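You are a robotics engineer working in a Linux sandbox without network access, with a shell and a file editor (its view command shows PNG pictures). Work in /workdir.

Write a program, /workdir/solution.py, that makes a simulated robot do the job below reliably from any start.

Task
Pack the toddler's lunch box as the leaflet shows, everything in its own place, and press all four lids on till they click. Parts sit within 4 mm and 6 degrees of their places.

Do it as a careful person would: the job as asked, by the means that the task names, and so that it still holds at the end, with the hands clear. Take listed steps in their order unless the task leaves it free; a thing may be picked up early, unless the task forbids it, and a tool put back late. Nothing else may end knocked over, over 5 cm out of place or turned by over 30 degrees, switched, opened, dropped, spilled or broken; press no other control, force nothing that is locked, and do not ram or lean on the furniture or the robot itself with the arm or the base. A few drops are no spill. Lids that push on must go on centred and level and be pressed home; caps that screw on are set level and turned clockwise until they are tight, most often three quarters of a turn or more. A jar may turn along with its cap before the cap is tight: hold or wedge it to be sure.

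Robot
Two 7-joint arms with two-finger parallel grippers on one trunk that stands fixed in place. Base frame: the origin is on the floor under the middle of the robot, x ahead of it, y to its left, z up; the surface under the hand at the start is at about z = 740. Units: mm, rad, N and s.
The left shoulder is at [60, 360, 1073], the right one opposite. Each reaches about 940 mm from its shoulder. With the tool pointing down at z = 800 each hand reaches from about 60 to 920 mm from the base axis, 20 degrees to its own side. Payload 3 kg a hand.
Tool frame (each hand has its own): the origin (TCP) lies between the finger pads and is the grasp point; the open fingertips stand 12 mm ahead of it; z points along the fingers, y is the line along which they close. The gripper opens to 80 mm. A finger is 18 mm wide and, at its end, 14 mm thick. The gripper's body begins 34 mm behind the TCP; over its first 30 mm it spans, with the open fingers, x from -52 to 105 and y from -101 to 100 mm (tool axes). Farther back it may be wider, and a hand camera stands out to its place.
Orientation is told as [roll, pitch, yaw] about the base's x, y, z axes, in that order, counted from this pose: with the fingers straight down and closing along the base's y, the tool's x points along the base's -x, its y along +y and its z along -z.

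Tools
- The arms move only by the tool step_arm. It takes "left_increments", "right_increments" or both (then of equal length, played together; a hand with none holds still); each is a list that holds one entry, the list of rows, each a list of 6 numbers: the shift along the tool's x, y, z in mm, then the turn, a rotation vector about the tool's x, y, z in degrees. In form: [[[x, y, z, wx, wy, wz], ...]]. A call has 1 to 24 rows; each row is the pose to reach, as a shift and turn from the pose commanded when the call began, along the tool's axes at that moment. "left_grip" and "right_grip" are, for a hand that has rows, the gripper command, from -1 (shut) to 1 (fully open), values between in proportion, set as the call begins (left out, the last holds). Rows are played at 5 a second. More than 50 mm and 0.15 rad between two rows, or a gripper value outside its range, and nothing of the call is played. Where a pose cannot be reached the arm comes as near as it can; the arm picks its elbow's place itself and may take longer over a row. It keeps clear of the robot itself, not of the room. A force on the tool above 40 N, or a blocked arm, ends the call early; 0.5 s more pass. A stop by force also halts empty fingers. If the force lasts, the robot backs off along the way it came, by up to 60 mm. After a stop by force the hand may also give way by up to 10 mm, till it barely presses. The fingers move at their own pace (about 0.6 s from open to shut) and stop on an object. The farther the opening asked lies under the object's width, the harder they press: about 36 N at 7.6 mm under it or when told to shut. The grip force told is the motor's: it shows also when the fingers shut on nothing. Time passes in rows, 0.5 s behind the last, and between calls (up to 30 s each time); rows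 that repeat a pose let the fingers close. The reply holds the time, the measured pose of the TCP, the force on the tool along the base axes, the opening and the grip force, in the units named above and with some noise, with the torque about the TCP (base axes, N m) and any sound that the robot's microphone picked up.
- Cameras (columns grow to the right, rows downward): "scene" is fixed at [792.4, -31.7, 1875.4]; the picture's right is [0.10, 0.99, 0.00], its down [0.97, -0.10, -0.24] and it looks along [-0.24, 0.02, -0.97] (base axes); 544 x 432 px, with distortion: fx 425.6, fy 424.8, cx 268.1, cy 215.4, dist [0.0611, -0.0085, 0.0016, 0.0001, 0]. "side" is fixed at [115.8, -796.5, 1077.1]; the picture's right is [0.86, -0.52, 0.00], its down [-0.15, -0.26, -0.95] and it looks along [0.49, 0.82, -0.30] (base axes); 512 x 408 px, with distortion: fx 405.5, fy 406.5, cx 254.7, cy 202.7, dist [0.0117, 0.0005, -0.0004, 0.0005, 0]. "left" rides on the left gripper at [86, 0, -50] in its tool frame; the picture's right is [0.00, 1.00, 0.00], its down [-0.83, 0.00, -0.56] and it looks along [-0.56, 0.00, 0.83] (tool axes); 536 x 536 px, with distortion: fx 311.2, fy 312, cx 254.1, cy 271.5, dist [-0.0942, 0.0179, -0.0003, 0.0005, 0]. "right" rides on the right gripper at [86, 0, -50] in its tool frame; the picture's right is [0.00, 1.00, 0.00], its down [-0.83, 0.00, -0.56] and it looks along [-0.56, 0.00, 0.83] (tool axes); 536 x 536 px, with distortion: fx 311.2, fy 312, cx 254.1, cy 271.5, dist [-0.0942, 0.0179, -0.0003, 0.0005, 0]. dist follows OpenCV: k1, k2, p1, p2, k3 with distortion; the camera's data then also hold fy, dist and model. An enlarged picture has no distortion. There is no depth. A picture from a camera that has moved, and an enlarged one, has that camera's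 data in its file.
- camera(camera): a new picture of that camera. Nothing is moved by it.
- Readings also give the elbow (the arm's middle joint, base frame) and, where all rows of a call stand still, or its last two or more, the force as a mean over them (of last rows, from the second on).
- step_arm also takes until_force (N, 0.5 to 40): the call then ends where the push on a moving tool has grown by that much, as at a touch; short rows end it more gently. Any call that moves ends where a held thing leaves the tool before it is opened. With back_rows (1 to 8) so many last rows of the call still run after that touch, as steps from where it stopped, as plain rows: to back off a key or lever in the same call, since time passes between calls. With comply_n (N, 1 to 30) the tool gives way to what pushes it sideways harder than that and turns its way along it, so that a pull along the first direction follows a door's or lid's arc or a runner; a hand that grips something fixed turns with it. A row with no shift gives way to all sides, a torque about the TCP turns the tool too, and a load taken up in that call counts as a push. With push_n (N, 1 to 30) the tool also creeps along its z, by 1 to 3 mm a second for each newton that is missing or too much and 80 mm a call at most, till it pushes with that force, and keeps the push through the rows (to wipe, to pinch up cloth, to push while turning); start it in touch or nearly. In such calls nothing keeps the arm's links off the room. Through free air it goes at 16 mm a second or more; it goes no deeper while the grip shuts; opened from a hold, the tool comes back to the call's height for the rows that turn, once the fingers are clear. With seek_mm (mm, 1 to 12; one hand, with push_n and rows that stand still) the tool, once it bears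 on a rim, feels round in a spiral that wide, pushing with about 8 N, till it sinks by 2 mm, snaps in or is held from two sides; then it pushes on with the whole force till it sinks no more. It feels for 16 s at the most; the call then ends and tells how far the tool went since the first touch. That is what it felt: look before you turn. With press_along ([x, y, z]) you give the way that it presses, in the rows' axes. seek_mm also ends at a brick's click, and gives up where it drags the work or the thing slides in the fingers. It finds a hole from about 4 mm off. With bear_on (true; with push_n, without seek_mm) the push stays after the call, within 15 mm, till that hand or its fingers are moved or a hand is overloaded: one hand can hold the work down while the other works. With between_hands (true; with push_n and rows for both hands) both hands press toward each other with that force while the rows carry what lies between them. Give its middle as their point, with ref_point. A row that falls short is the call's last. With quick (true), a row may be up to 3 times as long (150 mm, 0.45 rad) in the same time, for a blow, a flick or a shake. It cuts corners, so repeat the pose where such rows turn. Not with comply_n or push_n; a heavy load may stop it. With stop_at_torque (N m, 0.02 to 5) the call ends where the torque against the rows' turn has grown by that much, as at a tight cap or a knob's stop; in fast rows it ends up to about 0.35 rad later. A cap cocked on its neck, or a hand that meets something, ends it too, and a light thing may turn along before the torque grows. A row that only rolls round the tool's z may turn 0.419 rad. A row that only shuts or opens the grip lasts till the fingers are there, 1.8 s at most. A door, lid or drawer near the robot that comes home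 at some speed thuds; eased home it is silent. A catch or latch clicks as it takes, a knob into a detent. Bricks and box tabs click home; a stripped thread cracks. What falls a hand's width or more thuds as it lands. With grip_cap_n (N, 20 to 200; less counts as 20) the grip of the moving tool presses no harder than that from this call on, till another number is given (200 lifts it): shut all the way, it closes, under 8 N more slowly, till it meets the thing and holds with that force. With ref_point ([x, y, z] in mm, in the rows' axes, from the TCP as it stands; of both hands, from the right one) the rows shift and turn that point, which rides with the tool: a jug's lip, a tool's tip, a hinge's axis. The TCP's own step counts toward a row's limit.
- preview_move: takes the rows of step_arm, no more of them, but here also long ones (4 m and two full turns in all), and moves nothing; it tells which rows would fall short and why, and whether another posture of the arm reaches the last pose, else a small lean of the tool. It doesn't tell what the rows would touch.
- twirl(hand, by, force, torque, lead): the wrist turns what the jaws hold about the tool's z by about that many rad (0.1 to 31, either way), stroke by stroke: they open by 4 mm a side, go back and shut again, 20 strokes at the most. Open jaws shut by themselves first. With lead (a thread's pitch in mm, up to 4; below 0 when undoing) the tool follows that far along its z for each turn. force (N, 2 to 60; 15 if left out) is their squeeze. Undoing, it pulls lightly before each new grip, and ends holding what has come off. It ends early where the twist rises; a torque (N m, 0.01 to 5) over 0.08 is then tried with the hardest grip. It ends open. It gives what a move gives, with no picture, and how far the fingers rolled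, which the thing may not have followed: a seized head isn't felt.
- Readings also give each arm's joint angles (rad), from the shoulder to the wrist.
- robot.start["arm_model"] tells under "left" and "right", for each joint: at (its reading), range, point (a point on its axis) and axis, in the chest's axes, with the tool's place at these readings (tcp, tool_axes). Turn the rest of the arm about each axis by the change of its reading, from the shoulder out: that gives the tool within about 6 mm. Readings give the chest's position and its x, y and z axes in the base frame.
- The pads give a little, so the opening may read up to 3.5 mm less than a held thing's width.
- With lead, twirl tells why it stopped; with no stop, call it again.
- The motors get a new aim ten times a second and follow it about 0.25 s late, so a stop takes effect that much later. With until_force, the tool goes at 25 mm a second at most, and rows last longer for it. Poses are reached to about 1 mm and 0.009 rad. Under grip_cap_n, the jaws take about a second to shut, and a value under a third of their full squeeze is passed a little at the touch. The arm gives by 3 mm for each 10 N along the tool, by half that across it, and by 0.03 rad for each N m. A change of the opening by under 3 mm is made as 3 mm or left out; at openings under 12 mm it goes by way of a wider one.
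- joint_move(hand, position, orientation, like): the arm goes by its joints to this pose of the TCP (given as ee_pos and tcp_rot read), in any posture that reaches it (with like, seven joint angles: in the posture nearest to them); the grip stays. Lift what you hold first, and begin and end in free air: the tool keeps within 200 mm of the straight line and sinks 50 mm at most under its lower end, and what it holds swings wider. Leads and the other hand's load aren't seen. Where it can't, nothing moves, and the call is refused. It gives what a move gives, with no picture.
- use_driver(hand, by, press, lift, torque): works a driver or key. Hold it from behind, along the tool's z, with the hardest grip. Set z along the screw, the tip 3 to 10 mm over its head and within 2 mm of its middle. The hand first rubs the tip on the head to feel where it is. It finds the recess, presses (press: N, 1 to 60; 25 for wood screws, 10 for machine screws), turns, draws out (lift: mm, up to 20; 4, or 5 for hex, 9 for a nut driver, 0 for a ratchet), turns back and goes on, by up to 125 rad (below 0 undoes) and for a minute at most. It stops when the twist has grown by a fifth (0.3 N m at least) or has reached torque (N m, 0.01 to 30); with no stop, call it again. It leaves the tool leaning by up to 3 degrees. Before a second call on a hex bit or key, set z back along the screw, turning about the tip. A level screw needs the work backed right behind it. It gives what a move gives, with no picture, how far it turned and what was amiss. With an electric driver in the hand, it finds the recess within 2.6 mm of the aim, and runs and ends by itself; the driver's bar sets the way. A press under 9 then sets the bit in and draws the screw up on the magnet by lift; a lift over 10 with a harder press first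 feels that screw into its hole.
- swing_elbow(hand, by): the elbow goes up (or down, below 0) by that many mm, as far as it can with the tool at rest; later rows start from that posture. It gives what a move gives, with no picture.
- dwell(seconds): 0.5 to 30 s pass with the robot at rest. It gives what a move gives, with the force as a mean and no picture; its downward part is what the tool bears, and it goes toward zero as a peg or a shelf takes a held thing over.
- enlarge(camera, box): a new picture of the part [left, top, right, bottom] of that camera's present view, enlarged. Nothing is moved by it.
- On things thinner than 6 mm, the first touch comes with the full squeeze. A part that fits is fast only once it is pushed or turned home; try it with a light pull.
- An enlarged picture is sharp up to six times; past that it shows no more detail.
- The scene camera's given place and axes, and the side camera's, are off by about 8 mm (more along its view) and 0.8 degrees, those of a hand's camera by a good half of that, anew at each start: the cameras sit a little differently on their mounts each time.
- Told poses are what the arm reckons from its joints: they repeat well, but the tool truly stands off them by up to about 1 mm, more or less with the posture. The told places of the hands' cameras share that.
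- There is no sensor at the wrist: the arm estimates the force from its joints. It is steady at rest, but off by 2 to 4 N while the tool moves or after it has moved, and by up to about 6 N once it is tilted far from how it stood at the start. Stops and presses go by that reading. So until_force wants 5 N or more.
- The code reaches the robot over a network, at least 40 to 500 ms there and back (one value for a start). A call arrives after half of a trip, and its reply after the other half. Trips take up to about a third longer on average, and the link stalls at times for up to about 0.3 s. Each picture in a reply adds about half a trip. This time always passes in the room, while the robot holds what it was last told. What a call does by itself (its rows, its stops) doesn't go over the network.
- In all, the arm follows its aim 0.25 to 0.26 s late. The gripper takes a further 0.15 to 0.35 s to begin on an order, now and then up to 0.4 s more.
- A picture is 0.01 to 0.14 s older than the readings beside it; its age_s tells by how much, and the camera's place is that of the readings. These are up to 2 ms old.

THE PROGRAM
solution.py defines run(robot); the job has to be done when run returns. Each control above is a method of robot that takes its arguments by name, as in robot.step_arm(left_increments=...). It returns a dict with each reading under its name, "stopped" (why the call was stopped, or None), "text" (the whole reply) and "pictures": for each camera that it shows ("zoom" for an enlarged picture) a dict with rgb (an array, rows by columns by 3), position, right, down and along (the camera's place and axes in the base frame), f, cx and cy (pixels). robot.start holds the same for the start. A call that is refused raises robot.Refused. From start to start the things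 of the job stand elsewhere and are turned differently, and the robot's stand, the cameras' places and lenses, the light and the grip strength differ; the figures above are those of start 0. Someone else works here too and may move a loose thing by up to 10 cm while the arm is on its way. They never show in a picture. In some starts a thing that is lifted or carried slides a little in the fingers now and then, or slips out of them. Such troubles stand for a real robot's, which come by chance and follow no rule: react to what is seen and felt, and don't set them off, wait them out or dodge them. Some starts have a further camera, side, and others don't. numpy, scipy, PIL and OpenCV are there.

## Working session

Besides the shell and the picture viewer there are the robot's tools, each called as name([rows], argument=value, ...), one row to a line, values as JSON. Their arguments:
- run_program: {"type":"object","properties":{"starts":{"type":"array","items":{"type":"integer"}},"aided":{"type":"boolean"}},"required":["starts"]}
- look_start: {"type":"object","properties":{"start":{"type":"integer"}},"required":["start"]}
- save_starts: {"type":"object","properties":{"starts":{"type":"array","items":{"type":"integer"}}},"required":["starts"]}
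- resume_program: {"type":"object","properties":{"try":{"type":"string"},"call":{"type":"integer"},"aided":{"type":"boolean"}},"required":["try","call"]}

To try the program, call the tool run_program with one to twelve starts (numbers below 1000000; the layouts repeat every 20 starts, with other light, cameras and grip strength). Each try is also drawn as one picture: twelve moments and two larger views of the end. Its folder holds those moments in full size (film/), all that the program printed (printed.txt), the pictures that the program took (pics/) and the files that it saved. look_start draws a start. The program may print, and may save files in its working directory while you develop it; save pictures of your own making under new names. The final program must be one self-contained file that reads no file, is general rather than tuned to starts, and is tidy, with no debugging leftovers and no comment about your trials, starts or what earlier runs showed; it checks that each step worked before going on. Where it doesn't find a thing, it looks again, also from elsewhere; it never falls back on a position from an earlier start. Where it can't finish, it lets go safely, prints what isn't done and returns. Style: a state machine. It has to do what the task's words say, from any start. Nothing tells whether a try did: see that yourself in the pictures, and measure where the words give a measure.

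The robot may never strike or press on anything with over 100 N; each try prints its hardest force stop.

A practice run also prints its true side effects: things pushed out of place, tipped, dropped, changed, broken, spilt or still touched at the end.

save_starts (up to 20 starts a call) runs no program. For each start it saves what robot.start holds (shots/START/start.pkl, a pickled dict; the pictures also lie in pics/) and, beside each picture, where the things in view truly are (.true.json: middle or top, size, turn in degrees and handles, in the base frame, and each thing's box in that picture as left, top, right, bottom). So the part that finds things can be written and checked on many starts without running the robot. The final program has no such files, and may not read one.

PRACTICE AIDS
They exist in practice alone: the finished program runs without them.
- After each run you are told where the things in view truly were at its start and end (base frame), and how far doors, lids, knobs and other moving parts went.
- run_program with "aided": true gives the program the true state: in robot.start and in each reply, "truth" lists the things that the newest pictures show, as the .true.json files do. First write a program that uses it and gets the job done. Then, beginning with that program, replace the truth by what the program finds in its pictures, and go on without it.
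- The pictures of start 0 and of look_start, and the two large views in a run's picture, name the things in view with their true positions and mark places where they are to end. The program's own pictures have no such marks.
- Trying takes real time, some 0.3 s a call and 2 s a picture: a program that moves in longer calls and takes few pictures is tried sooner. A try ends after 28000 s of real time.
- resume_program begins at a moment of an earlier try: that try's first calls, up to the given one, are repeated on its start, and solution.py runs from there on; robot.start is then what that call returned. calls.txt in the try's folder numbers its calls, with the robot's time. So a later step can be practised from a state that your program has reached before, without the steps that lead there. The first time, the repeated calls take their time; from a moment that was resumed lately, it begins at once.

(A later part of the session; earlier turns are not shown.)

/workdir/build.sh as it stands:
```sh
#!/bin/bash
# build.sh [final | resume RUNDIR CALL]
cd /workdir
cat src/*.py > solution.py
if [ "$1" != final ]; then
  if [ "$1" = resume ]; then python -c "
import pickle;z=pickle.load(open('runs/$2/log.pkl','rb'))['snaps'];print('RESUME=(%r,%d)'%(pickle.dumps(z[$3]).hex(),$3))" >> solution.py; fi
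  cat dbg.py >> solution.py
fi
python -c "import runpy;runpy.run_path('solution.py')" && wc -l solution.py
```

```bash
cd /workdir; cat src/f_bench.py
```

```text
# ----------------------------------------------------------------------------- the bench

def around(point, radius):
    return np.clip(point[:2] + np.array([[-radius], [radius]]), *WORK_AREA)


def on_table(frame):
    return level(*frame[:2, 3], TABLE, yaw_of(frame))


class Bench:
    """What is known of the things on the table, and the means to look at them and to move over them."""

    def __init__(self, robot):
        self.robot, self.readings = robot, dict(robot.start)
        self.arms = [Arm(robot, name, self.readings) for name in ("left", "right")]
        self.box, self.loose, self.packed = None, [], []
        self.ground = None      # the outline round where the things stood at first: that much is surely table

    @property
    def things(self):
        return ([self.box] if self.box else []) + self.loose + self.packed

    def missing(self):
        """How many things of each kind are not accounted for."""
        return {kind: kind.count - sum(thing.kind is kind for thing in self.things) for kind in KINDS}

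    def screens(self, thing):
        return [other for other in self.things if other is not thing and other.kind not in (BOARD, LEAFLET)
                and gap(other.frame, thing.frame) < 150 + other.kind.size[0] / 2]

    def go(self, arm, goal, opening=None, load=None):
        """Takes a hand and the points of its load to the goal, or above it, well over all that may stand about."""
        widest = max(arm.opening, opening or 0)
        stop = arm.move(*route(arm, goal, widest, load, Terrain(self.things, RIM)), opening=opening)
        if stop:
            raise Fault(f"the {arm.name} hand was stopped on its way: {stop}")

    def rise(self, arm, load=None):
        """Lifts a hand straight up till it and its load are over all that may stand about."""
        height = clear_height(arm.pose, arm.opening, load, Terrain(self.things, RIM))
        if height > arm.pose[2, 3]:
            arm.move(raised_to(arm.pose, height), step=12)

    def park(self, arm):
        """Takes a hand home; by its joints if the arm is wound too far for a straight way."""
        try:
            if np.linalg.norm(arm.pose[:3, 3] - arm.home[:3, 3]) > 20:
                self.go(arm, arm.home, 80)
        except Fault:
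            if arm.wound < 0.9:
                raise
        if arm.wound > 0.45:
            arm.unwind()

    def travel(self, arm, goal, opening):
        """As go for an empty hand, once the other arm is out of the way."""
        self.park(self.arms[arm is self.arms[0]])
        if arm.wound > 0.9:
            self.park(arm)
        self.go(arm, goal, opening)

    def look(self, arm):
        reply = self.robot.camera(camera=arm.name)
        self.readings.update(reply)
        return View(reply["pictures"][arm.name], arm.pose, arm.opening, arm.mount, arm.balance)

    def tour(self, arm, stations):
        """Views from each of these tool poses."""
        views = []
        for station in stations:
            self.travel(arm, arm.within_reach(station), 80)
            views.append(self.look(arm))
        return views

    def look_down(self, arm, thing, swivel=0.0):
        """A view of a thing from close above, with the hand swivelled by so much from how it stands."""
        yaw = yaw_of(arm.pose @ DOWN) - np.copysign(swivel, arm.twist(arm.pose))
        return self.tour(arm, [tool((*thing.middle[:2], 950), yaw) @ pose((-35, 0, 0))])[0]

    def drag(self, way, firmness):
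        """Draws a thing along with the fingertips on its top; returns False if its top stands too high."""
        arm, bite = way.arm, UP * (way.bite + 0.5 * min(firmness, 3))
        self.travel(arm, shifted(way.start, UP * 12), way.opening)
        too_high = (arm.move(shifted(way.start, UP * 12), step=8, until_force=8)
                    or arm.move(shifted(way.start, UP * 3), step=4, until_force=5))
        if not too_high:
            arm.move(shifted(way.start, -bite), shifted(way.end, -bite), step=1 + gap(way.start, way.end) / 30)
        self.rise(arm)
        return not too_high

    def stations(self, arm, shift=0.0):
        """Tool poses from which an arm's camera covers its half of the table."""
        x = self.box.middle[0] + shift
        return [tool((max(x + dx, 310), y * arm.side, 1080), 0) for dx, y in ((-190, 420), (60, 420), (60, 140), (-190, 140))]

    def sweep(self, shift):
        """Looks over the whole table again for what is missing."""
        views = [view for arm in self.arms for view in self.tour(arm, self.stations(arm, shift))]
        self.loose += discover(self.missing(), views, self.things)

    def circle(self, arm, point):
        """Views of a point from three sides."""
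        yaw = arm.bearing(point) - arm.side * 45 * DEG
        return self.tour(arm, [tool((*point[:2], 960), yaw + arm.side * extra * DEG) for extra in (80, 0, -80)])

    def calibrate(self, arm, views, close_views):
        """Finds the colour cast and the true pose of an arm's camera, and with them the box."""
        arm.balance = table_colour(views)
        for view in views:
            view.rebalance(arm.balance)
        for start in [self.box] + search(BOX, close_views, area=around(self.box.middle, 280)):
            mount, found = calibrate(views, on_table(start.frame))
            if found.score > 0.75:
                arm.mount, self.box.frame = mount, facing(found.frame, close_views)
                return
        raise Fault("the box is not to be made out")

    def move_box(self, frame):
        change, self.box.frame = frame @ inverse(self.box.frame), frame
        for thing in self.packed:
            thing.frame = change @ thing.frame

    def follow_box(self, view, screens=()):
        """Fits the box near where it was; returns whether the view bears it out."""
        prior = close_to(self.box.frame, np.zeros(3), (1, 1, 0.3, 0.001, 0.001, 0.01))
        found = fit(BOX, self.box.frame, [view], prior, (3, 2, 1.5), screens)
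        if found.score < 0.6:
            farther = fit(BOX, self.box.frame, [view], prior, (8, 6, 4, 2.5, 1.5), screens)
            found = farther if farther.score > found.score + 0.08 else found
        if found.score > 0.4:
            self.move_box(on_table(found.frame))
        return found.score > 0.4

    def keep_track(self, view):
        if not self.follow_box(view):
            self.seek_box(view)

    def seek_box(self, view):
        """Finds the box after it has been moved."""
        found = search(BOX, [view], area=around(self.box.middle, 280))
        if not found or found[0].trust < CREDIBLE:
            raise Fault("the box is not to be seen")
        yaw = yaw_of(self.box.frame)
        self.move_box(level(*found[0].frame[:2, 3], TABLE, yaw + wrap(yaw_of(found[0].frame) - yaw, np.pi)))

    def measure(self, thing, views):
        """Fits a thing that sits level in the box; returns how well the views bear it out."""
        prior, screens = close_to(thing.frame, thing.kind.middle, (5, 5, 0.5, 0.005, 0.005, 0.1)), self.screens(thing)
        if thing.kind in (SANDWICH, RICE_CAKE, *CUTLERY):
            views = [view.brightened() for view in views]
            found = fit(crown(thing.kind), thing.frame, views, prior, (8, 5, 4, 3.5), screens)
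        else:
            found = fit(thing.kind, thing.frame, views, prior, (8, 5, 3, 2, 1.5), screens)
        if found.score > CREDIBLE:
            thing.frame = raised_to(found.frame, thing.frame[2, 3])
        return found.score

    def relocate(self, thing, views):
        """Finds a loose thing where it was or, failing that, nearby; returns whether it did."""
        others = [other for other in self.things if other is not thing]
        supports = [other for other in others if other.kind in SUPPORTS]
        reaches = (6, 4, 2.5, 1.5)
        if thing.perched:
            found = fit(thing.kind, thing.frame, views, resting(thing.kind, thing.frame), reaches, self.screens(thing))
        else:
            found = settle(thing.kind, thing.straightened, views, supports, self.screens(thing), reaches)
        if angle_between(thing.frame, thing.straightened) > 3 * DEG:
            prior = resting(thing.kind, thing.frame, 2.0, 0.1)
            leaning = fit(thing.kind, thing.frame, views, prior, reaches, self.screens(thing))
            found = leaning if leaning.score > found.score + 0.03 else found
        if found.score < 0.55 and not thing.overturned:
            nearby = discover({thing.kind: 1}, views, others, around(thing.middle, 120 + thing.kind.size[0] / 2))
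            found = max([found] + nearby, key=lambda candidate: candidate.trust)
        if found.score > 0.4:
            thing.frame = found.frame
        return found.score > 0.4

    def seek_dropped(self, arm, kind, point):
        """The thing of this kind that has landed near a point, or None."""
        views, area = self.circle(arm, point), around(point, 110 + kind.size[0] / 2)
        if covers(self.box.footprint, point, 40):
            self.follow_box(views[1])
        found = tumbled(kind, views, self.things, area)
        plain = discover({kind: 1}, views, self.things, area)
        if kind in DIVIDERS and found.overturned:
            found.frame = notched(found, views)
            plain = [settle(kind, found.straightened, views, [thing for thing in self.loose if thing.kind in SUPPORTS])]
        if plain and plain[0].score > found.score - 0.06:
            found = plain[0]
        return found if found.score > CREDIBLE else None

    def peer(self, arm, thing, heading):
        """An enlarged view of a thing, slanting down on it from the side that lies this way."""
        stations = [tool((*thing.middle[:2], 850), heading + np.pi + extra * DEG) @ pose((45, 0, 0)) for extra in (0, 25, -25)]
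        self.travel(arm, arm.within_reach(next(filter(arm.reaches, stations), stations[0])), 80)
        view = self.look(arm)
        pixels = view.project(apply(thing.frame, thing.kind.points))[0]
        box = np.clip([pixels.min(0) - 20, pixels.max(0) + 20], 0, view.limit)
        reply = self.robot.enlarge(camera=arm.name, box=[int(edge) for edge in box.ravel()])
        return View(reply["pictures"]["zoom"], arm.pose, arm.opening, arm.mount, arm.balance)

    def side_up(self, arm, thing):
        """Finds which way up a piece of cutlery lies; from above, its back looks much like its face."""
        along, screens = np.arctan2(thing.frame[1, 0], thing.frame[0, 0]), self.screens(thing)
        views = [self.peer(arm, thing, along + side) for side in (QUARTER, -QUARTER)]
        starts = [rolled(thing.frame, thing.kind, k * QUARTER) for k in range(4)]
        fits = [fit(thing.kind, start, views, resting(thing.kind, start, 3, 0.05), (6, 4, 2.5, 1.5, 1, 0.7), screens)
                for start in starts]
        best = max(fits, key=lambda found: found.score + snugness(found, views, screens) - 0.03 * found.overturned)
        if best.score > CREDIBLE:
            thing.frame = best.frame

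    def review(self, thing, view):
        """Notices neighbours of a thing that are no longer where they were."""
        for other in self.screens(thing):
            if other in self.loose and other.kind not in SUPPORTS:
                found = fit(other.kind, other.frame, [view], resting(other.kind, other.frame), (4, 2), self.screens(other))
                if found.seen > 50 and found.score < 0.25:
                    self.relocate(other, [view])

    def load_in_hand(self, arm, kind, frame, view):
        """Fits a thing that was taken in this frame; it may since have slid down or swung between the pads."""
        shape = gripped(kind, arm.opening)
        pads, jaws = apply(inverse(frame), view.tool[:3, 3]), view.tool[:3, 1]
        ahead = unit(np.cross(jaws, UP))
        axes = np.c_[ahead, jaws, np.cross(ahead, jaws)]
        roll = 0.03 if HOLDS[kind].soft or kind is ICE_PACK else 0.003
        best = fit(shape, frame, [view], close_to(frame, pads, (1, 1, 0.4, roll, 0.005, 0.003), axes), (4, 2.5, 1.5))
        to_beat = best.score + (0.2 if kind is RICE_CAKE else 0.12)
        for slide, swing in ((3, 0), (8, 0), (4, 14), (4, -14), (4, 30), (4, -30)):
            if to_beat < (1 if slide < 4 else 0.7):
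                start = moved(frame, np.r_[-slide * axes[:, 2], swing * DEG * jaws], pads)
                prior = close_to(start, pads, (1, 1, 3, max(roll, 0.01), 0.08, 0.01), axes)
                found = fit(shape, start, [view], prior, (10, 7, 4, 2.5, 1.5))
                if found.score > to_beat:
                    best, to_beat = found, found.score + 0.05
        return best
```

```bash
cd /workdir; sed -n '/emulated drop 0.04/,$p' runs/054_start182/dbg.txt | cut -c1-190 | head -120
```

```text
short divider: emulated drop 0.04 at [710.6 113.4 858.3]
RECOVER short divider #98 t234 cpu35 j3 0.1 0.4
  SEEK [(array([760.5, 190.8, 764.1]), 's0.88', False, 'err[0.5 0.8 0.1] y0.2 t0/0'), (array([723.9, 174.4, 774.2]), 's0.83', False, 'err[-0.1  0.4  0.2] y0.5 t1/0')] find
FIND short divider #108 t252 cpu38 j3 0.4 0.4
  plan left c5 at[723.9 174.4 774.2] pick t0 c1 o23 l0.0 g(-19,p0) place z774 fall0 
    relocate short divider v110 s0.90 n55 d[-0.3  1.9 -9.1] a2.3 err[-0.4  2.3 -8.9] y0.3 t2/0
    close_in short divider v112 s0.94 n54 d[-0.  -0.1  0. ] a0.1 err[-0.4  2.2 -8.9] y0.3 t2/0
    grasp #115 w3.5/42.4
    load_in_hand short divider v118 s0.51 n47 d[-0.2 -0.1  0.2] a0.1 err[-2.8 -0.2 -9. ] y0.3 t0/1
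    load_in_hand short divider v118 s0.85 n50 d[-1.   0.1 11.1] a7.5 err[-3.5  0.1 -1.1] y0.5 t8/1
    follow_box lunch box v118 s0.96 n177 d[ 0.7 -0.4  0.2] a0.0 err[ 0.6  0.9 -0.4] y0.5 t0/0
     #121 l [ 676.5 -140.5  781.7] F[-0.2 -0.9 -1.8] w3.5/42.2 row 19 (left hand): the force on the tool changed by as much as  
    lower #121 d[ 1.  -1.3 14.1] w3.5/42.2
     #125 l [ 693.4 -131.1  812.3] F[-0.4  0.6 -1.8] w0.0/29.0 row 2 (left hand): the force on the tool changed by as much as w 
     #126 l [ 693.5 -131.6  812.1] F[-0.1 -0.1  0.4] w0.0/28.8 row 3 (left hand): the force on the tool changed by as much as w 
short divider: it stands too high
    follow_box lunch box v131 s1.00 n168 d[ 0.9 -0.   0.1] a0.0 err[ 0.4  0.9 -0.5] y-0.5 t0/0
  SEEK [(array([760.5, 190.8, 764.1]), 's0.88', False, 'err[0.5 0.8 0.1] y0.2 t0/0'), (array([ 696.9, -138.4,  779.9]), 's0.85', True, 'err[ 0.9  0.6 -1.1] y0.4 t10/10')] find
FIND short divider #133 t304 cpu41 j3 0.4 0.4
  plan right c5 at[ 696.9 -138.4  779.9] pick t10 c4 o25 l0.0 g(-19,p0) place z774 fall0 
    relocate short divider v137 s0.87 n74 d[12.3  1.4 -0. ] a0.0 err[13.3  2.  -1.1] y0.4 t10/10
    relocate short divider v137 s0.96 n69 d[6.5 0.7 0.2] a0.6 err[ 7.4  1.4 -0.9] y0.4 t10/10
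    close_in short divider v139 s0.96 n65 d[-0.1  0.3  0. ] a0.2 err[ 7.3  1.7 -0.8] y0.5 t10/10
    grasp #142 w3.5/42.3
    load_in_hand short divider v145 s0.93 n46 d[-1.   0.4  0.2] a0.1 err[ 5.3  1.5 -1.1] y-0.5 t0/1
    follow_box lunch box v145 s0.96 n177 d[-0.4 -1.1 -0.1] a0.1 err[ 0.  -0.1 -0.7] y-0.5 t0/0
     #148 r [ 676.6 -140.1  828.4] F[-1.1 -0.1  2.6] w3.2/42.1 row 9 (right hand): the force on the tool changed by as much as  
short divider: it does not go down into its place
RECOVER short divider #148 t335 cpu42 j3 0.0 0.1
    load_in_hand short divider v151 s0.95 n45 d[-1.   0.4  0.2] a0.1 err[ 5.6  1.  -0.5] y-0.5 t0/0
    follow_box lunch box v151 s0.95 n174 d[ 0. -0. -0.] a0.0 err[ 0.  -0.2 -0.7] y-0.5 t0/0
     #154 r [ 677.  -140.4  827.6] F[1.3 0.6 2.5] w3.2/41.6 row 9 (right hand): the force on the tool changed by as much as  
short divider: it does not go down into its place
RECOVER short divider #154 t344 cpu42 j3 0.0 0.1
    load_in_hand short divider v157 s0.98 n45 d[-1.1  0.5  0.2] a0.1 err[ 5.3  1.2 -1.3] y-0.5 t0/1
    follow_box lunch box v157 s0.95 n176 d[0.2 0.1 0.1] a0.0 err[ 0.2 -0.1 -0.5] y-0.5 t0/0
     #160 r [ 677.9 -140.5  826.6] F[0.7 0.1 1.8] w3.2/41.9 row 10 (right hand): the force on the tool changed by as much as 
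short divider: it does not go down into its place
RECOVER short divider #160 t353 cpu42 j3 0.0 0.1
    load_in_hand short divider v163 s0.96 n45 d[-1.1  0.4  0.2] a0.1 err[ 6.1  1.4 -0.8] y-0.3 t0/1
    follow_box lunch box v163 s0.95 n177 d[ 0. -0.  0.] a0.0 err[ 0.2 -0.1 -0.6] y-0.5 t0/0
     #166 r [ 678.1 -140.9  827.1] F[0.7 1.1 1.9] w3.2/42.5 row 9 (right hand): the force on the tool changed by as much as  
short divider: it does not go down into its place
RECOVER short divider #166 t362 cpu43 j3 0.0 0.1
    load_in_hand short divider v169 s0.98 n45 d[-1.1  0.1  0.2] a0.1 err[ 6.   1.5 -1.1] y-0.2 t0/2
    follow_box lunch box v169 s0.95 n177 d[ 0.  -0.1 -0.1] a0.0 err[ 0.2 -0.1 -0.7] y-0.5 t0/0
     #172 r [ 677.  -140.6  826.6] F[1.3 1.6 2.6] w3.2/41.8 row 9 (right hand): the force on the tool changed by as much as  
short divider: it does not go down into its place
RECOVER short divider #172 t370 cpu43 j3 0.0 0.1
    load_in_hand short divider v175 s0.97 n45 d[-1.1  0.4  0.2] a0.1 err[ 5.7  1.2 -1. ] y-0.2 t0/2
    follow_box lunch box v175 s0.94 n177 d[-0.2  0.   0. ] a0.0 err[ 0.1 -0.1 -0.6] y-0.5 t0/0
     #178 r [ 677.1 -140.2  826.7] F[0.8 1.  2.8] w3.2/42.1 row 9 (right hand): the force on the tool changed by as much as  
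short divider: it does not go down into its place
RECOVER short divider #178 t379 cpu43 j3 0.0 0.1
    load_in_hand short divider v181 s0.96 n45 d[-1.1  0.5  0.2] a0.1 err[ 5.8  1.2 -0.8] y-0.4 t0/2
    follow_box lunch box v181 s0.95 n176 d[-0.1  0.   0. ] a0.0 err[-0.  -0.1 -0.6] y-0.5 t0/0
     #184 r [ 677.1 -140.7  826.3] F[-0.6 -0.1  1.3] w3.2/41.9 row 9 (right hand): the force on the tool changed by as much as  
short divider: it does not go down into its place
RECOVER short divider #184 t387 cpu43 j3 0.0 0.1
    load_in_hand short divider v187 s0.97 n45 d[-1.1  0.2  0.2] a0.1 err[ 6.1  1.5 -1.4] y-0.4 t0/2
    follow_box lunch box v187 s0.95 n177 d[ 0.1 -0.2 -0. ] a0.0 err[ 0.1 -0.3 -0.7] y-0.5 t0/0
     #190 r [ 676.9 -140.5  826.5] F[-0.2  0.7  2.6] w3.2/41.8 row 9 (right hand): the force on the tool changed by as much as  
short divider: it does not go down into its place
RECOVER short divider #190 t396 cpu44 j3 0.0 0.1
    load_in_hand short divider v193 s0.97 n45 d[-1.1  0.3  0.2] a0.1 err[ 6.2  0.9 -1. ] y-0.4 t0/2
    follow_box lunch box v193 s0.95 n176 d[ 0.1  0.2 -0.1] a0.0 err[ 0.1 -0.1 -0.7] y-0.5 t0/0
     #196 r [ 677.5 -140.9  826.5] F[ 0.1 -1.   1.4] w3.2/42.2 row 9 (right hand): the force on the tool changed by as much as  
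short divider: it does not go down into its place
     #199 r [ 677.6 -140.7  826.3] F[ 0.2 -0.5  2. ] w3.2/42.8 row 9 (right hand): the force on the tool changed by as much as  
Not done: short divider, short divider
END #201 t417 cpu44
```

```bash
cd /workdir; ./build.sh; cp -r src bak/src_0215
```

```text
2236 solution.py
```

run_program(starts=[184,185,186,187,188,189,190,191], aided=true)

```text
start 184: the program ran to its end; ended at 872 s after 420 calls; force stops 0; side effects: none; picture: runs/055_start184/film.png
truly, at the start (base frame, mm): lunch box middle [644.0, 8.0, 768.0], turned -94.0 degrees; long divider middle [791.0, 269.0, 764.0], turned -93.0 degrees; short divider middle [719.0, 273.0, 764.0], turned -93.0 degrees; short divider middle [755.0, 271.0, 764.0], turned -93.0 degrees; purple snack pot middle [604.0, -299.0, 759.0], turned 125.0 degrees; green snack pot middle [614.0, -403.0, 759.0], turned -75.0 degrees; orange snack pot middle [573.0, -190.0, 759.0], turned 66.0 degrees; sandwich square middle [497.0, 367.0, 760.0], turned -69.0 degrees; rice cake middle [596.0, 237.0, 758.0], turned -46.0 degrees; sandwich square middle [481.0, 250.0, 756.0], turned -66.0 degrees; rice cake middle [689.0, 455.0, 748.0], turned -180.0 degrees; mini muffin middle [895.0, 303.0, 760.0], turned 145.0 degrees; ice pack middle [830.0, 32.0, 763.0], turned -66.0 degrees; chunky spoon middle [466.0, 90.0, 748.0], turned -95.0 degrees; chunky fork middle [504.0, -35.0, 748.0], turned -82.0 degrees; snack pot lid middle [480.0, -173.0, 745.0], turned 179.0 degrees
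truly, at the end (base frame, mm): lunch box middle [650.0, 12.0, 768.0], turned -94.0 degrees; long divider middle [634.0, 27.0, 762.0], turned -94.0 degrees; short divider middle [632.0, -8.0, 762.0], turned -4.0 degrees; short divider middle [636.0, 61.0, 762.0], turned -4.0 degrees; purple snack pot middle [674.0, 94.0, 763.0], turned 166.0 degrees; green snack pot middle [668.0, 25.0, 763.0], turned -48.0 degrees; orange snack pot middle [663.0, -44.0, 763.0], turned 78.0 degrees; sandwich square middle [605.0, 98.0, 777.0], turned 176.0 degrees; rice cake middle [596.0, -39.0, 752.0], turned -5.0 degrees; sandwich square middle [605.0, 101.0, 755.0], turned 176.0 degrees; rice cake middle [596.0, -38.0, 768.0], turned -139.0 degrees; mini muffin middle [601.0, 30.0, 764.0], turned 142.0 degrees; ice pack middle [625.0, -91.0, 767.0], turned -4.0 degrees; chunky spoon middle [722.0, 65.0, 752.0], turned -93.0 degrees; chunky fork middle [713.0, -53.0, 752.0], turned -94.0 degrees; snack pot lid middle [668.0, 25.0, 782.0], turned 179.0 degrees

start 185: the program ran to its end; ended at 875 s after 420 calls; force stops 0; side effects: none; picture: runs/055_start185/film.png
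truly, at the start (base frame, mm): lunch box middle [645.0, 0.0, 768.0], turned -90.0 degrees; long divider middle [802.0, 223.0, 764.0], turned -87.0 degrees; short divider middle [730.0, 220.0, 764.0], turned -87.0 degrees; short divider middle [766.0, 221.0, 764.0], turned -87.0 degrees; purple snack pot middle [639.0, -207.0, 759.0], turned -45.0 degrees; green snack pot middle [570.0, -376.0, 759.0], turned -4.0 degrees; orange snack pot middle [560.0, -285.0, 759.0], turned -171.0 degrees; sandwich square middle [866.0, 372.0, 751.0], turned -168.0 degrees; rice cake middle [629.0, 423.0, 753.0], turned -22.0 degrees; sandwich square middle [469.0, 189.0, 751.0], turned -28.0 degrees; rice cake middle [476.0, 313.0, 748.0], turned -77.0 degrees; mini muffin middle [598.0, 520.0, 760.0], turned -150.0 degrees; ice pack middle [816.0, -33.0, 763.0], turned -142.0 degrees; chunky spoon middle [484.0, 64.0, 748.0], turned -111.0 degrees; chunky fork middle [491.0, -49.0, 748.0], turned -142.0 degrees; snack pot lid middle [553.0, -179.0, 745.0], turned 166.0 degrees
truly, at the end (base frame, mm): lunch box middle [649.0, 1.0, 768.0], turned -90.0 degrees; long divider middle [631.0, 15.0, 762.0], turned -90.0 degrees; short divider middle [631.0, 50.0, 762.0], turned 0.0 degrees; short divider middle [632.0, -19.0, 762.0], turned 0.0 degrees; purple snack pot middle [665.0, 87.0, 763.0], turned -30.0 degrees; green snack pot middle [665.0, 16.0, 763.0], turned 26.0 degrees; orange snack pot middle [665.0, -52.0, 763.0], turned -156.0 degrees; sandwich square middle [598.0, 85.0, 777.0], turned -180.0 degrees; rice cake middle [599.0, -54.0, 768.0], turned 36.0 degrees; sandwich square middle [597.0, 84.0, 755.0], turned -90.0 degrees; rice cake middle [597.0, -53.0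, 752.0], turned -77.0 degrees; mini muffin middle [598.0, 16.0, 764.0], turned -150.0 degrees; ice pack middle [631.0, -102.0, 767.0], turned 180.0 degrees; chunky spoon middle [715.0, 61.0, 752.0], turned -91.0 degrees; chunky fork middle [715.0, -57.0, 752.0], turned -90.0 degrees; snack pot lid middle [666.0, 16.0, 782.0], turned -179.0 degrees

start 186: the program ran to its end; ended at 840 s after 460 calls; force stops 0; side effects: none; picture: runs/055_start186/film.png
truly, at the start (base frame, mm): lunch box middle [684.0, 46.0, 768.0], turned -90.0 degrees; long divider middle [839.0, 342.0, 764.0], turned -88.0 degrees; short divider middle [767.0, 340.0, 764.0], turned -88.0 degrees; short divider middle [803.0, 341.0, 764.0], turned -88.0 degrees; purple snack pot middle [641.0, -229.0, 759.0], turned -92.0 degrees; green snack pot middle [645.0, -339.0, 759.0], turned 130.0 degrees; orange snack pot middle [717.0, -123.0, 759.0], turned -83.0 degrees; sandwich square middle [641.0, 541.0, 751.0], turned 122.0 degrees; rice cake middle [564.0, 285.0, 758.0], turned 170.0 degrees; sandwich square middle [789.0, 211.0, 751.0], turned 97.0 degrees; rice cake middle [853.0, 78.0, 748.0], turned 104.0 degrees; mini muffin middle [670.0, 187.0, 763.0], turned 171.0 degrees; ice pack middle [847.0, -35.0, 763.0], turned -140.0 degrees; chunky spoon middle [529.0, 155.0, 748.0], turned -38.0 degrees; chunky fork middle [552.0, -28.0, 748.0], turned -106.0 degrees; snack pot lid middle [642.0, -127.0, 745.0], turned -86.0 degrees
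truly, at the end (base frame, mm): lunch box middle [688.0, 46.0, 768.0], turned -91.0 degrees; long divider middle [671.0, 60.0, 762.0], turned -91.0 degrees; short divider middle [671.0, 25.0, 762.0], turned -1.0 degrees; short divider middle [671.0, 95.0, 762.0], turned -1.0 degrees; purple snack pot middle [705.0, 128.0, 763.0], turned -78.0 degrees; green snack pot middle [704.0, 62.0, 763.0], turned 159.0 degrees; orange snack pot middle [703.0, -9.0, 763.0], turned -69.0 degrees; sandwich square middle [638.0, 130.0, 777.0], turned 90.0 degrees; rice cake middle [634.0, -6.0, 752.0], turned -146.0 degrees; sandwich square middle [638.0, 130.0, 755.0], turned 89.0 degrees; rice cake middle [636.0, -9.0, 768.0], turned -63.0 degrees; ice pack middle [669.0, -57.0, 767.0], turned 179.0 degrees; chunky spoon middle [755.0, 104.0, 752.0], turned -91.0 degrees; chunky fork middle [754.0, -14.0, 752.0], turned -90.0 degrees; snack pot lid middle [705.0, 128.0, 782.0], turned -71.0 degrees; snack pot lid middle [704.0, 62.0, 781.0], turned 142.0 degrees

start 187: the program ran to its end; ended at 1040 s after 483 calls; force stops 0; side effects: none; picture: runs/055_start187/film.png
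truly, at the start (base frame, mm): lunch box middle [702.0, 32.0, 768.0], turned -87.0 degrees; long divider middle [844.0, 327.0, 764.0], turned -88.0 degrees; short divider middle [772.0, 325.0, 764.0], turned -88.0 degrees; short divider middle [808.0, 326.0, 764.0], turned -88.0 degrees; purple snack pot middle [549.0, -348.0, 759.0], turned -64.0 degrees; green snack pot middle [641.0, -328.0, 759.0], turned -177.0 degrees; orange snack pot middle [650.0, -139.0, 759.0], turned 4.0 degrees; sandwich square middle [518.0, 327.0, 751.0], turned -157.0 degrees; rice cake middle [611.0, 262.0, 758.0], turned -9.0 degrees; sandwich square middle [564.0, 513.0, 751.0], turned -101.0 degrees; rice cake middle [792.0, 491.0, 748.0], turned -72.0 degrees; mini muffin middle [933.0, 300.0, 760.0], turned -94.0 degrees; ice pack middle [853.0, 29.0, 763.0], turned -114.0 degrees; chunky spoon middle [545.0, 108.0, 748.0], turned 119.0 degrees; chunky fork middle [519.0, -43.0, 748.0], turned 109.0 degrees; snack pot lid middle [537.0, -146.0, 745.0], turned 97.0 degrees
truly, at the end (base frame, mm): lunch box middle [667.0, 31.0, 768.0], turned -88.0 degrees; long divider middle [649.0, 45.0, 762.0], turned -88.0 degrees; short divider middle [650.0, 11.0, 762.0], turned 2.0 degrees; short divider middle [648.0, 80.0, 762.0], turned 2.0 degrees; purple snack pot middle [682.0, 114.0, 763.0], turned -48.0 degrees; green snack pot middle [685.0, 46.0, 763.0], turned -145.0 degrees; orange snack pot middle [687.0, -22.0, 763.0], turned 22.0 degrees; sandwich square middle [614.0, 114.0, 777.0], turned -178.0 degrees; rice cake middle [619.0, -26.0, 768.0], turned 24.0 degrees; sandwich square middle [614.0, 113.0, 755.0], turned -178.0 degrees; rice cake middle [618.0, -26.0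, 752.0], turned -54.0 degrees; mini muffin middle [616.0, 44.0, 764.0], turned 44.0 degrees; ice pack middle [652.0, -72.0, 767.0], turned 2.0 degrees; chunky spoon middle [734.0, 93.0, 752.0], turned -88.0 degrees; chunky fork middle [738.0, -24.0, 752.0], turned -87.0 degrees; snack pot lid middle [682.0, 114.0, 781.0], turned 126.0 degrees

start 188: the program ran to its end; ended at 827 s after 449 calls; force stops 0; side effects: none; picture: runs/055_start188/film.png
truly, at the start (base frame, mm): lunch box middle [524.0, 63.0, 768.0], turned -87.0 degrees; long divider middle [635.0, 296.0, 764.0], turned -89.0 degrees; short divider middle [563.0, 295.0, 764.0], turned -89.0 degrees; short divider middle [599.0, 295.0, 764.0], turned -89.0 degrees; purple snack pot middle [448.0, -260.0, 759.0], turned -93.0 degrees; green snack pot middle [450.0, -339.0, 759.0], turned -14.0 degrees; orange snack pot middle [462.0, -127.0, 759.0], turned -80.0 degrees; sandwich square middle [396.0, 476.0, 760.0], turned -170.0 degrees; rice cake middle [803.0, 373.0, 748.0], turned -135.0 degrees; sandwich square middle [426.0, 372.0, 761.0], turned -147.0 degrees; rice cake middle [583.0, 519.0, 748.0], turned -2.0 degrees; mini muffin middle [327.0, 277.0, 760.0], turned 101.0 degrees; ice pack middle [663.0, 54.0, 763.0], turned -103.0 degrees; chunky spoon middle [364.0, 117.0, 748.0], turned 88.0 degrees; chunky fork middle [317.0, -16.0, 748.0], turned -85.0 degrees; snack pot lid middle [346.0, -143.0, 745.0], turned -100.0 degrees
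truly, at the end (base frame, mm): lunch box middle [527.0, 67.0, 768.0], turned -87.0 degrees; long divider middle [509.0, 80.0, 762.0], turned -87.0 degrees; short divider middle [511.0, 46.0, 762.0], turned 3.0 degrees; short divider middle [507.0, 115.0, 762.0], turned 3.0 degrees; purple snack pot middle [539.0, 153.0, 763.0], turned -60.0 degrees; green snack pot middle [543.0, 83.0, 763.0], turned 35.0 degrees; orange snack pot middle [548.0, 14.0, 763.0], turned -75.0 degrees; sandwich square middle [472.0, 149.0, 777.0], turned -176.0 degrees; rice cake middle [479.0, 11.0, 752.0], turned 107.0 degrees; sandwich square middle [472.0, 148.0, 755.0], turned -176.0 degrees; rice cake middle [479.0, 11.0, 768.0], turned -134.0 degrees; mini muffin middle [474.0, 80.0, 764.0], turned 150.0 degrees; ice pack middle [515.0, -35.0, 767.0], turned -177.0 degrees; chunky spoon middle [591.0, 129.0, 752.0], turned -87.0 degrees; chunky fork middle [597.0, 13.0, 752.0], turned -87.0 degrees; snack pot lid middle [548.0, 14.0, 781.0], turned -70.0 degrees

start 189: the program ran to its end; ended at 938 s after 456 calls; force stops 0; side effects: none; picture: runs/055_start189/film.png
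truly, at the start (base frame, mm): lunch box middle [594.0, -94.0, 768.0], turned -87.0 degrees; long divider middle [765.0, 179.0, 764.0], turned -66.0 degrees; short divider middle [700.0, 150.0, 764.0], turned -66.0 degrees; short divider middle [732.0, 165.0, 764.0], turned -66.0 degrees; purple snack pot middle [601.0, -426.0, 759.0], turned -51.0 degrees; green snack pot middle [505.0, -567.0, 759.0], turned -164.0 degrees; orange snack pot middle [611.0, -272.0, 759.0], turned 31.0 degrees; sandwich square middle [441.0, 289.0, 758.0], turned -142.0 degrees; rice cake middle [432.0, 193.0, 754.0], turned 151.0 degrees; sandwich square middle [670.0, 349.0, 751.0], turned 34.0 degrees; rice cake middle [570.0, 179.0, 758.0], turned -96.0 degrees; mini muffin middle [469.0, 74.0, 770.0], turned 76.0 degrees; ice pack middle [757.0, -166.0, 763.0], turned 145.0 degrees; chunky spoon middle [440.0, -28.0, 748.0], turned -93.0 degrees; chunky fork middle [465.0, -178.0, 748.0], turned -91.0 degrees; snack pot lid middle [481.0, -296.0, 745.0], turned -76.0 degrees
truly, at the end (base frame, mm): lunch box middle [597.0, -94.0, 768.0], turned -87.0 degrees; long divider middle [578.0, -81.0, 762.0], turned -87.0 degrees; short divider middle [580.0, -115.0, 762.0], turned -177.0 degrees; short divider middle [577.0, -46.0, 762.0], turned 3.0 degrees; purple snack pot middle [609.0, -9.0, 763.0], turned -62.0 degrees; green snack pot middle [613.0, -78.0, 763.0], turned -101.0 degrees; orange snack pot middle [616.0, -146.0, 763.0], turned 33.0 degrees; sandwich square middle [542.0, -13.0, 777.0], turned -177.0 degrees; rice cake middle [549.0, -151.0, 768.0], turned 131.0 degrees; sandwich square middle [541.0, -13.0, 755.0], turned 3.0 degrees; rice cake middle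 [548.0, -151.0, 752.0], turned 177.0 degrees; mini muffin middle [546.0, -83.0, 764.0], turned 20.0 degrees; ice pack middle [585.0, -198.0, 767.0], turned 3.0 degrees; chunky spoon middle [660.0, -31.0, 752.0], turned -88.0 degrees; chunky fork middle [666.0, -151.0, 752.0], turned -88.0 degrees; snack pot lid middle [616.0, -146.0, 781.0], turned -76.0 degrees

start 190: the program ran to its end; ended at 1193 s after 511 calls; force stops 0; side effects: none; picture: runs/055_start190/film.png
truly, at the start (base frame, mm): lunch box middle [695.0, -100.0, 768.0], turned -90.0 degrees; long divider middle [845.0, 200.0, 764.0], turned -84.0 degrees; short divider middle [773.0, 193.0, 764.0], turned -84.0 degrees; short divider middle [809.0, 196.0, 764.0], turned -84.0 degrees; purple snack pot middle [559.0, -361.0, 759.0], turned -166.0 degrees; green snack pot middle [653.0, -383.0, 759.0], turned 29.0 degrees; orange snack pot middle [572.0, -456.0, 759.0], turned 105.0 degrees; sandwich square middle [873.0, 17.0, 751.0], turned 150.0 degrees; rice cake middle [622.0, 298.0, 758.0], turned 162.0 degrees; sandwich square middle [665.0, 416.0, 751.0], turned 3.0 degrees; rice cake middle [625.0, 125.0, 758.0], turned 107.0 degrees; mini muffin middle [865.0, 365.0, 760.0], turned -106.0 degrees; ice pack middle [871.0, -142.0, 763.0], turned -83.0 degrees; chunky spoon middle [541.0, -37.0, 748.0], turned 83.0 degrees; chunky fork middle [546.0, -176.0, 748.0], turned -96.0 degrees; snack pot lid middle [540.0, -274.0, 745.0], turned -88.0 degrees
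truly, at the end (base frame, mm): lunch box middle [663.0, -99.0, 768.0], turned -90.0 degrees; long divider middle [646.0, -85.0, 762.0], turned -90.0 degrees; short divider middle [646.0, -119.0, 762.0], turned 0.0 degrees; short divider middle [646.0, -50.0, 762.0], turned -1.0 degrees; purple snack pot middle [682.0, -16.0, 763.0], turned -137.0 degrees; green snack pot middle [682.0, -85.0, 763.0], turned 58.0 degrees; orange snack pot middle [679.0, -153.0, 763.0], turned 136.0 degrees; sandwich square middle [612.0, -16.0, 777.0], turned 89.0 degrees; rice cake middle [612.0, -154.0, 768.0], turned 41.0 degrees; sandwich square middle [614.0, -14.0, 755.0], turned -91.0 degrees; rice cake middle [612.0, -154.0, 752.0], turned 33.0 degrees; mini muffin middle [613.0, -84.0, 764.0], turned -93.0 degrees; ice pack middle [645.0, -202.0, 767.0], turned 179.0 degrees; chunky spoon middle [730.0, -41.0, 752.0], turned -91.0 degrees; chunky fork middle [729.0, -158.0, 752.0], turned -90.0 degrees; snack pot lid middle [682.0, -85.0, 782.0], turned -73.0 degrees

start 191: the program ran to its end; ended at 953 s after 442 calls; force stops 0; side effects: none; picture: runs/055_start191/film.png
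truly, at the start (base frame, mm): lunch box middle [649.0, -92.0, 768.0], turned -90.0 degrees; long divider middle [827.0, 202.0, 764.0], turned -91.0 degrees; short divider middle [755.0, 203.0, 764.0], turned -91.0 degrees; short divider middle [791.0, 202.0, 764.0], turned -91.0 degrees; purple snack pot middle [546.0, -547.0, 759.0], turned 98.0 degrees; green snack pot middle [703.0, -273.0, 759.0], turned -24.0 degrees; orange snack pot middle [583.0, -262.0, 759.0], turned 112.0 degrees; sandwich square middle [484.0, 309.0, 757.0], turned -53.0 degrees; rice cake middle [492.0, 189.0, 756.0], turned -142.0 degrees; sandwich square middle [617.0, 384.0, 751.0], turned -129.0 degrees; rice cake middle [507.0, 108.0, 758.0], turned -90.0 degrees; mini muffin middle [648.0, 209.0, 770.0], turned -148.0 degrees; ice pack middle [821.0, -122.0, 763.0], turned -111.0 degrees; chunky spoon middle [481.0, -62.0, 748.0], turned 65.0 degrees; chunky fork middle [499.0, -217.0, 748.0], turned -95.0 degrees; snack pot lid middle [673.0, -444.0, 745.0], turned 169.0 degrees
truly, at the end (base frame, mm): lunch box middle [654.0, -90.0, 768.0], turned -90.0 degrees; long divider middle [636.0, -76.0, 762.0], turned -90.0 degrees; short divider middle [636.0, -111.0, 762.0], turned 0.0 degrees; short divider middle [637.0, -42.0, 762.0], turned 0.0 degrees; purple snack pot middle [670.0, -6.0, 763.0], turned 142.0 degrees; green snack pot middle [669.0, -75.0, 763.0], turned -9.0 degrees; orange snack pot middle [670.0, -144.0, 763.0], turned 127.0 degrees; sandwich square middle [603.0, -6.0, 777.0], turned -89.0 degrees; rice cake middle [601.0, -144.0, 768.0], turned 70.0 degrees; sandwich square middle [604.0, -7.0, 755.0], turned 180.0 degrees; rice cake middle [602.0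, -145.0, 752.0], turned -30.0 degrees; mini muffin middle [604.0, -76.0, 764.0], turned -118.0 degrees; ice pack middle [635.0, -194.0, 767.0], turned 180.0 degrees; chunky spoon middle [722.0, -32.0, 752.0], turned -90.0 degrees; chunky fork middle [720.0, -149.0, 752.0], turned -91.0 degrees; snack pot lid middle [671.0, -6.0, 782.0], turned -146.0 degrees
```

```bash
cd /workdir; python rep.py 055; ls runs/055_start186; tail -3 runs/055_start186/dbg.txt; grep -n "muffin" runs/055_start186/dbg.txt | cut -c1-200 | head -40
```

```text
== 055_start184 ['END #420 t872 cpu51']
  pot lid: off[2.7 1.1 0. ] TRUE-
  NUDGE check
  sandwich: off[ 1.  -2.6  0. ] TRUE-err[-0.5  2.9  0. ] y0.0 t0/0
  box lid: off[2.4 2.3 0. ]
== 055_start185 ['END #420 t875 cpu52']
  muffin: it is not under the hand
  box lid: off[2.1 2.1 0. ]
== 055_start186 ['END #460 t840 cpu58']
  orange pot: off[ 0.3 -3.9  0. ] TRUE-err[-0.5  4.2  0. ] y0.0 t0/0
  NUDGE check
  muffin: via [640.  360.  749.8]
== 055_start187 ['END #483 t1040 cpu54']
  NUDGE check
  muffin: via [640. 360. 750.]
  spoon: its place is out of reach
  DRAWN BOX True
  box lid: off[2.  2.3 0. ]
== 055_start188 ['END #449 t827 cpu55']
  orange pot: it is not under the hand
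  pot lid: off[2.3 0.4 0. ] TRUE-err[-2.7 -0.6  1.1] y0.0 t0/0
  NUDGE check
  pot lid: off[1.7 0.2 0. ] TRUE-err[-2.7 -0.6  1.1] y0.0 t0/0
  spoon: via [440.  300.  750.3]
== 055_start189 ['END #456 t938 cpu57']
  orange pot: it is not under the hand
  purple pot: the right hand was stopped on its way: stopped in row 9 (right hand): the held thing left the tool; the commanded pose
  SEEK [(array([ 614.2, -250.2,  758.8]), 's0.94', False, 'err[-0.8 -0.2 -0.2] y0.0 t0/0')] find
  fork: off[-2.1  1.3  0. ] TRUE-err[ 3.5 -0.2 -0.2] y1.0 t0/0
  NUDGE check
  spoon: off[-3.4 -1.3  0. ] TRUE-err[ 3.3  1.1 -0.2] y1.0 t0/0
== 055_start190 ['END #511 t1193 cpu67']
  short divider: off[ 3.6 -0.3  0. ] TRUE-err[-1.  0.  0.] y0.0 t0/0
  orange pot: off[-3.3 -5.8  0. ] TRUE-err[3.5 5.5 0. ] y0.0 t0/0
  NUDGE check
  DRAWN BOX True
  sandwich: via [600. 160. 750.]
  sandwich: the left hand was stopped on its way: stopped in row 6 (left hand): the held thing left the tool; the commanded pose is 
  SEEK [(array([606.3,  60.4, 755.9]), 's0.90', False, 'err[ 1.3  0.4 -1.1] y-0.2 t13/13'), (array([611.2, -16.3, 755. ]), 's0.84', True, 'err[-0.8 -1.3 -0. ] y-0.2 t0/0'
  DRAWN CLEAR
  spoon: via [600. 160. 750.]
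== 055_start191 ['END #442 t953 cpu51']
  short divider: off[ 2.8 -0.3  0. ] TRUE-err[-1.  0.  0.] y0.0 t0/0
  orange pot: it is not under the hand
  NUDGE check
  box lid: off[4.3 2.9 0. ]
calls.txt
dbg.txt
film
film.png
log.pkl
pics
printed.txt
solution.py
FIND  #459 t836 cpu58 j3 0.2 0.2
The lunch box is packed and shut.
END #460 t840 cpu58
130:FIND muffin #240 t456 cpu43 j3 0.1 0.0
132:    relocate muffin v243 s0.79 n70 d[ 0.9 -1.9  0.1] a0.2 err[ 2.2 -2.3  0.2] y0.0 t75/76
134:    relocate muffin v246 s0.66 n143 d[0.1 3.4 0. ] a0.5 err[2.3 1.2 0.3] y0.0 t75/76
135:    close_in muffin v248 s0.69 n142 d[-0.   0.1 -0.2] a0.6 err[2.2 1.3 0. ] y0.0 t75/76
138:    load_in_hand muffin v256 s0.60 n119 d[ 0.5  1.5 -1.6] a1.3 err[ 0.4  2.4 -0.1] y0.0 t75/76
139:    load_in_hand muffin v256 s0.66 n119 d[0.9 1.1 1.5] a8.0 err[ 0.7  2.1 -0.1] y0.0 t67/76
141:FIND muffin #262 t499 cpu46 j3 0.2 0.0
143:    relocate muffin v264 s0.90 n130 d[ 0.7 -2.5 -0.7] a1.2 err[1.9 0.1 1. ] y0.0 t75/76
144:    close_in muffin v266 s0.92 n129 d[-0.2  0.  -0.2] a0.2 err[1.7 0.1 0.8] y0.0 t75/76
146:    load_in_hand muffin v274 s0.90 n114 d[ 0.2  0.1 -0.9] a0.6 err[ 0.6 -0.3  0.2] y0.0 t1/1
150:    measure muffin v282 s0.73 n83 d[-1.7  0.8 -0.2] a0.1 err[ 1.6 -0.2  0.6] y0.0 t0/0
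151:    measure muffin v284 s0.74 n166 d[ 0.2 -0.2 -0.2] a0.3 err[ 1.8 -0.4  0.5] y0.0 t0/0
```

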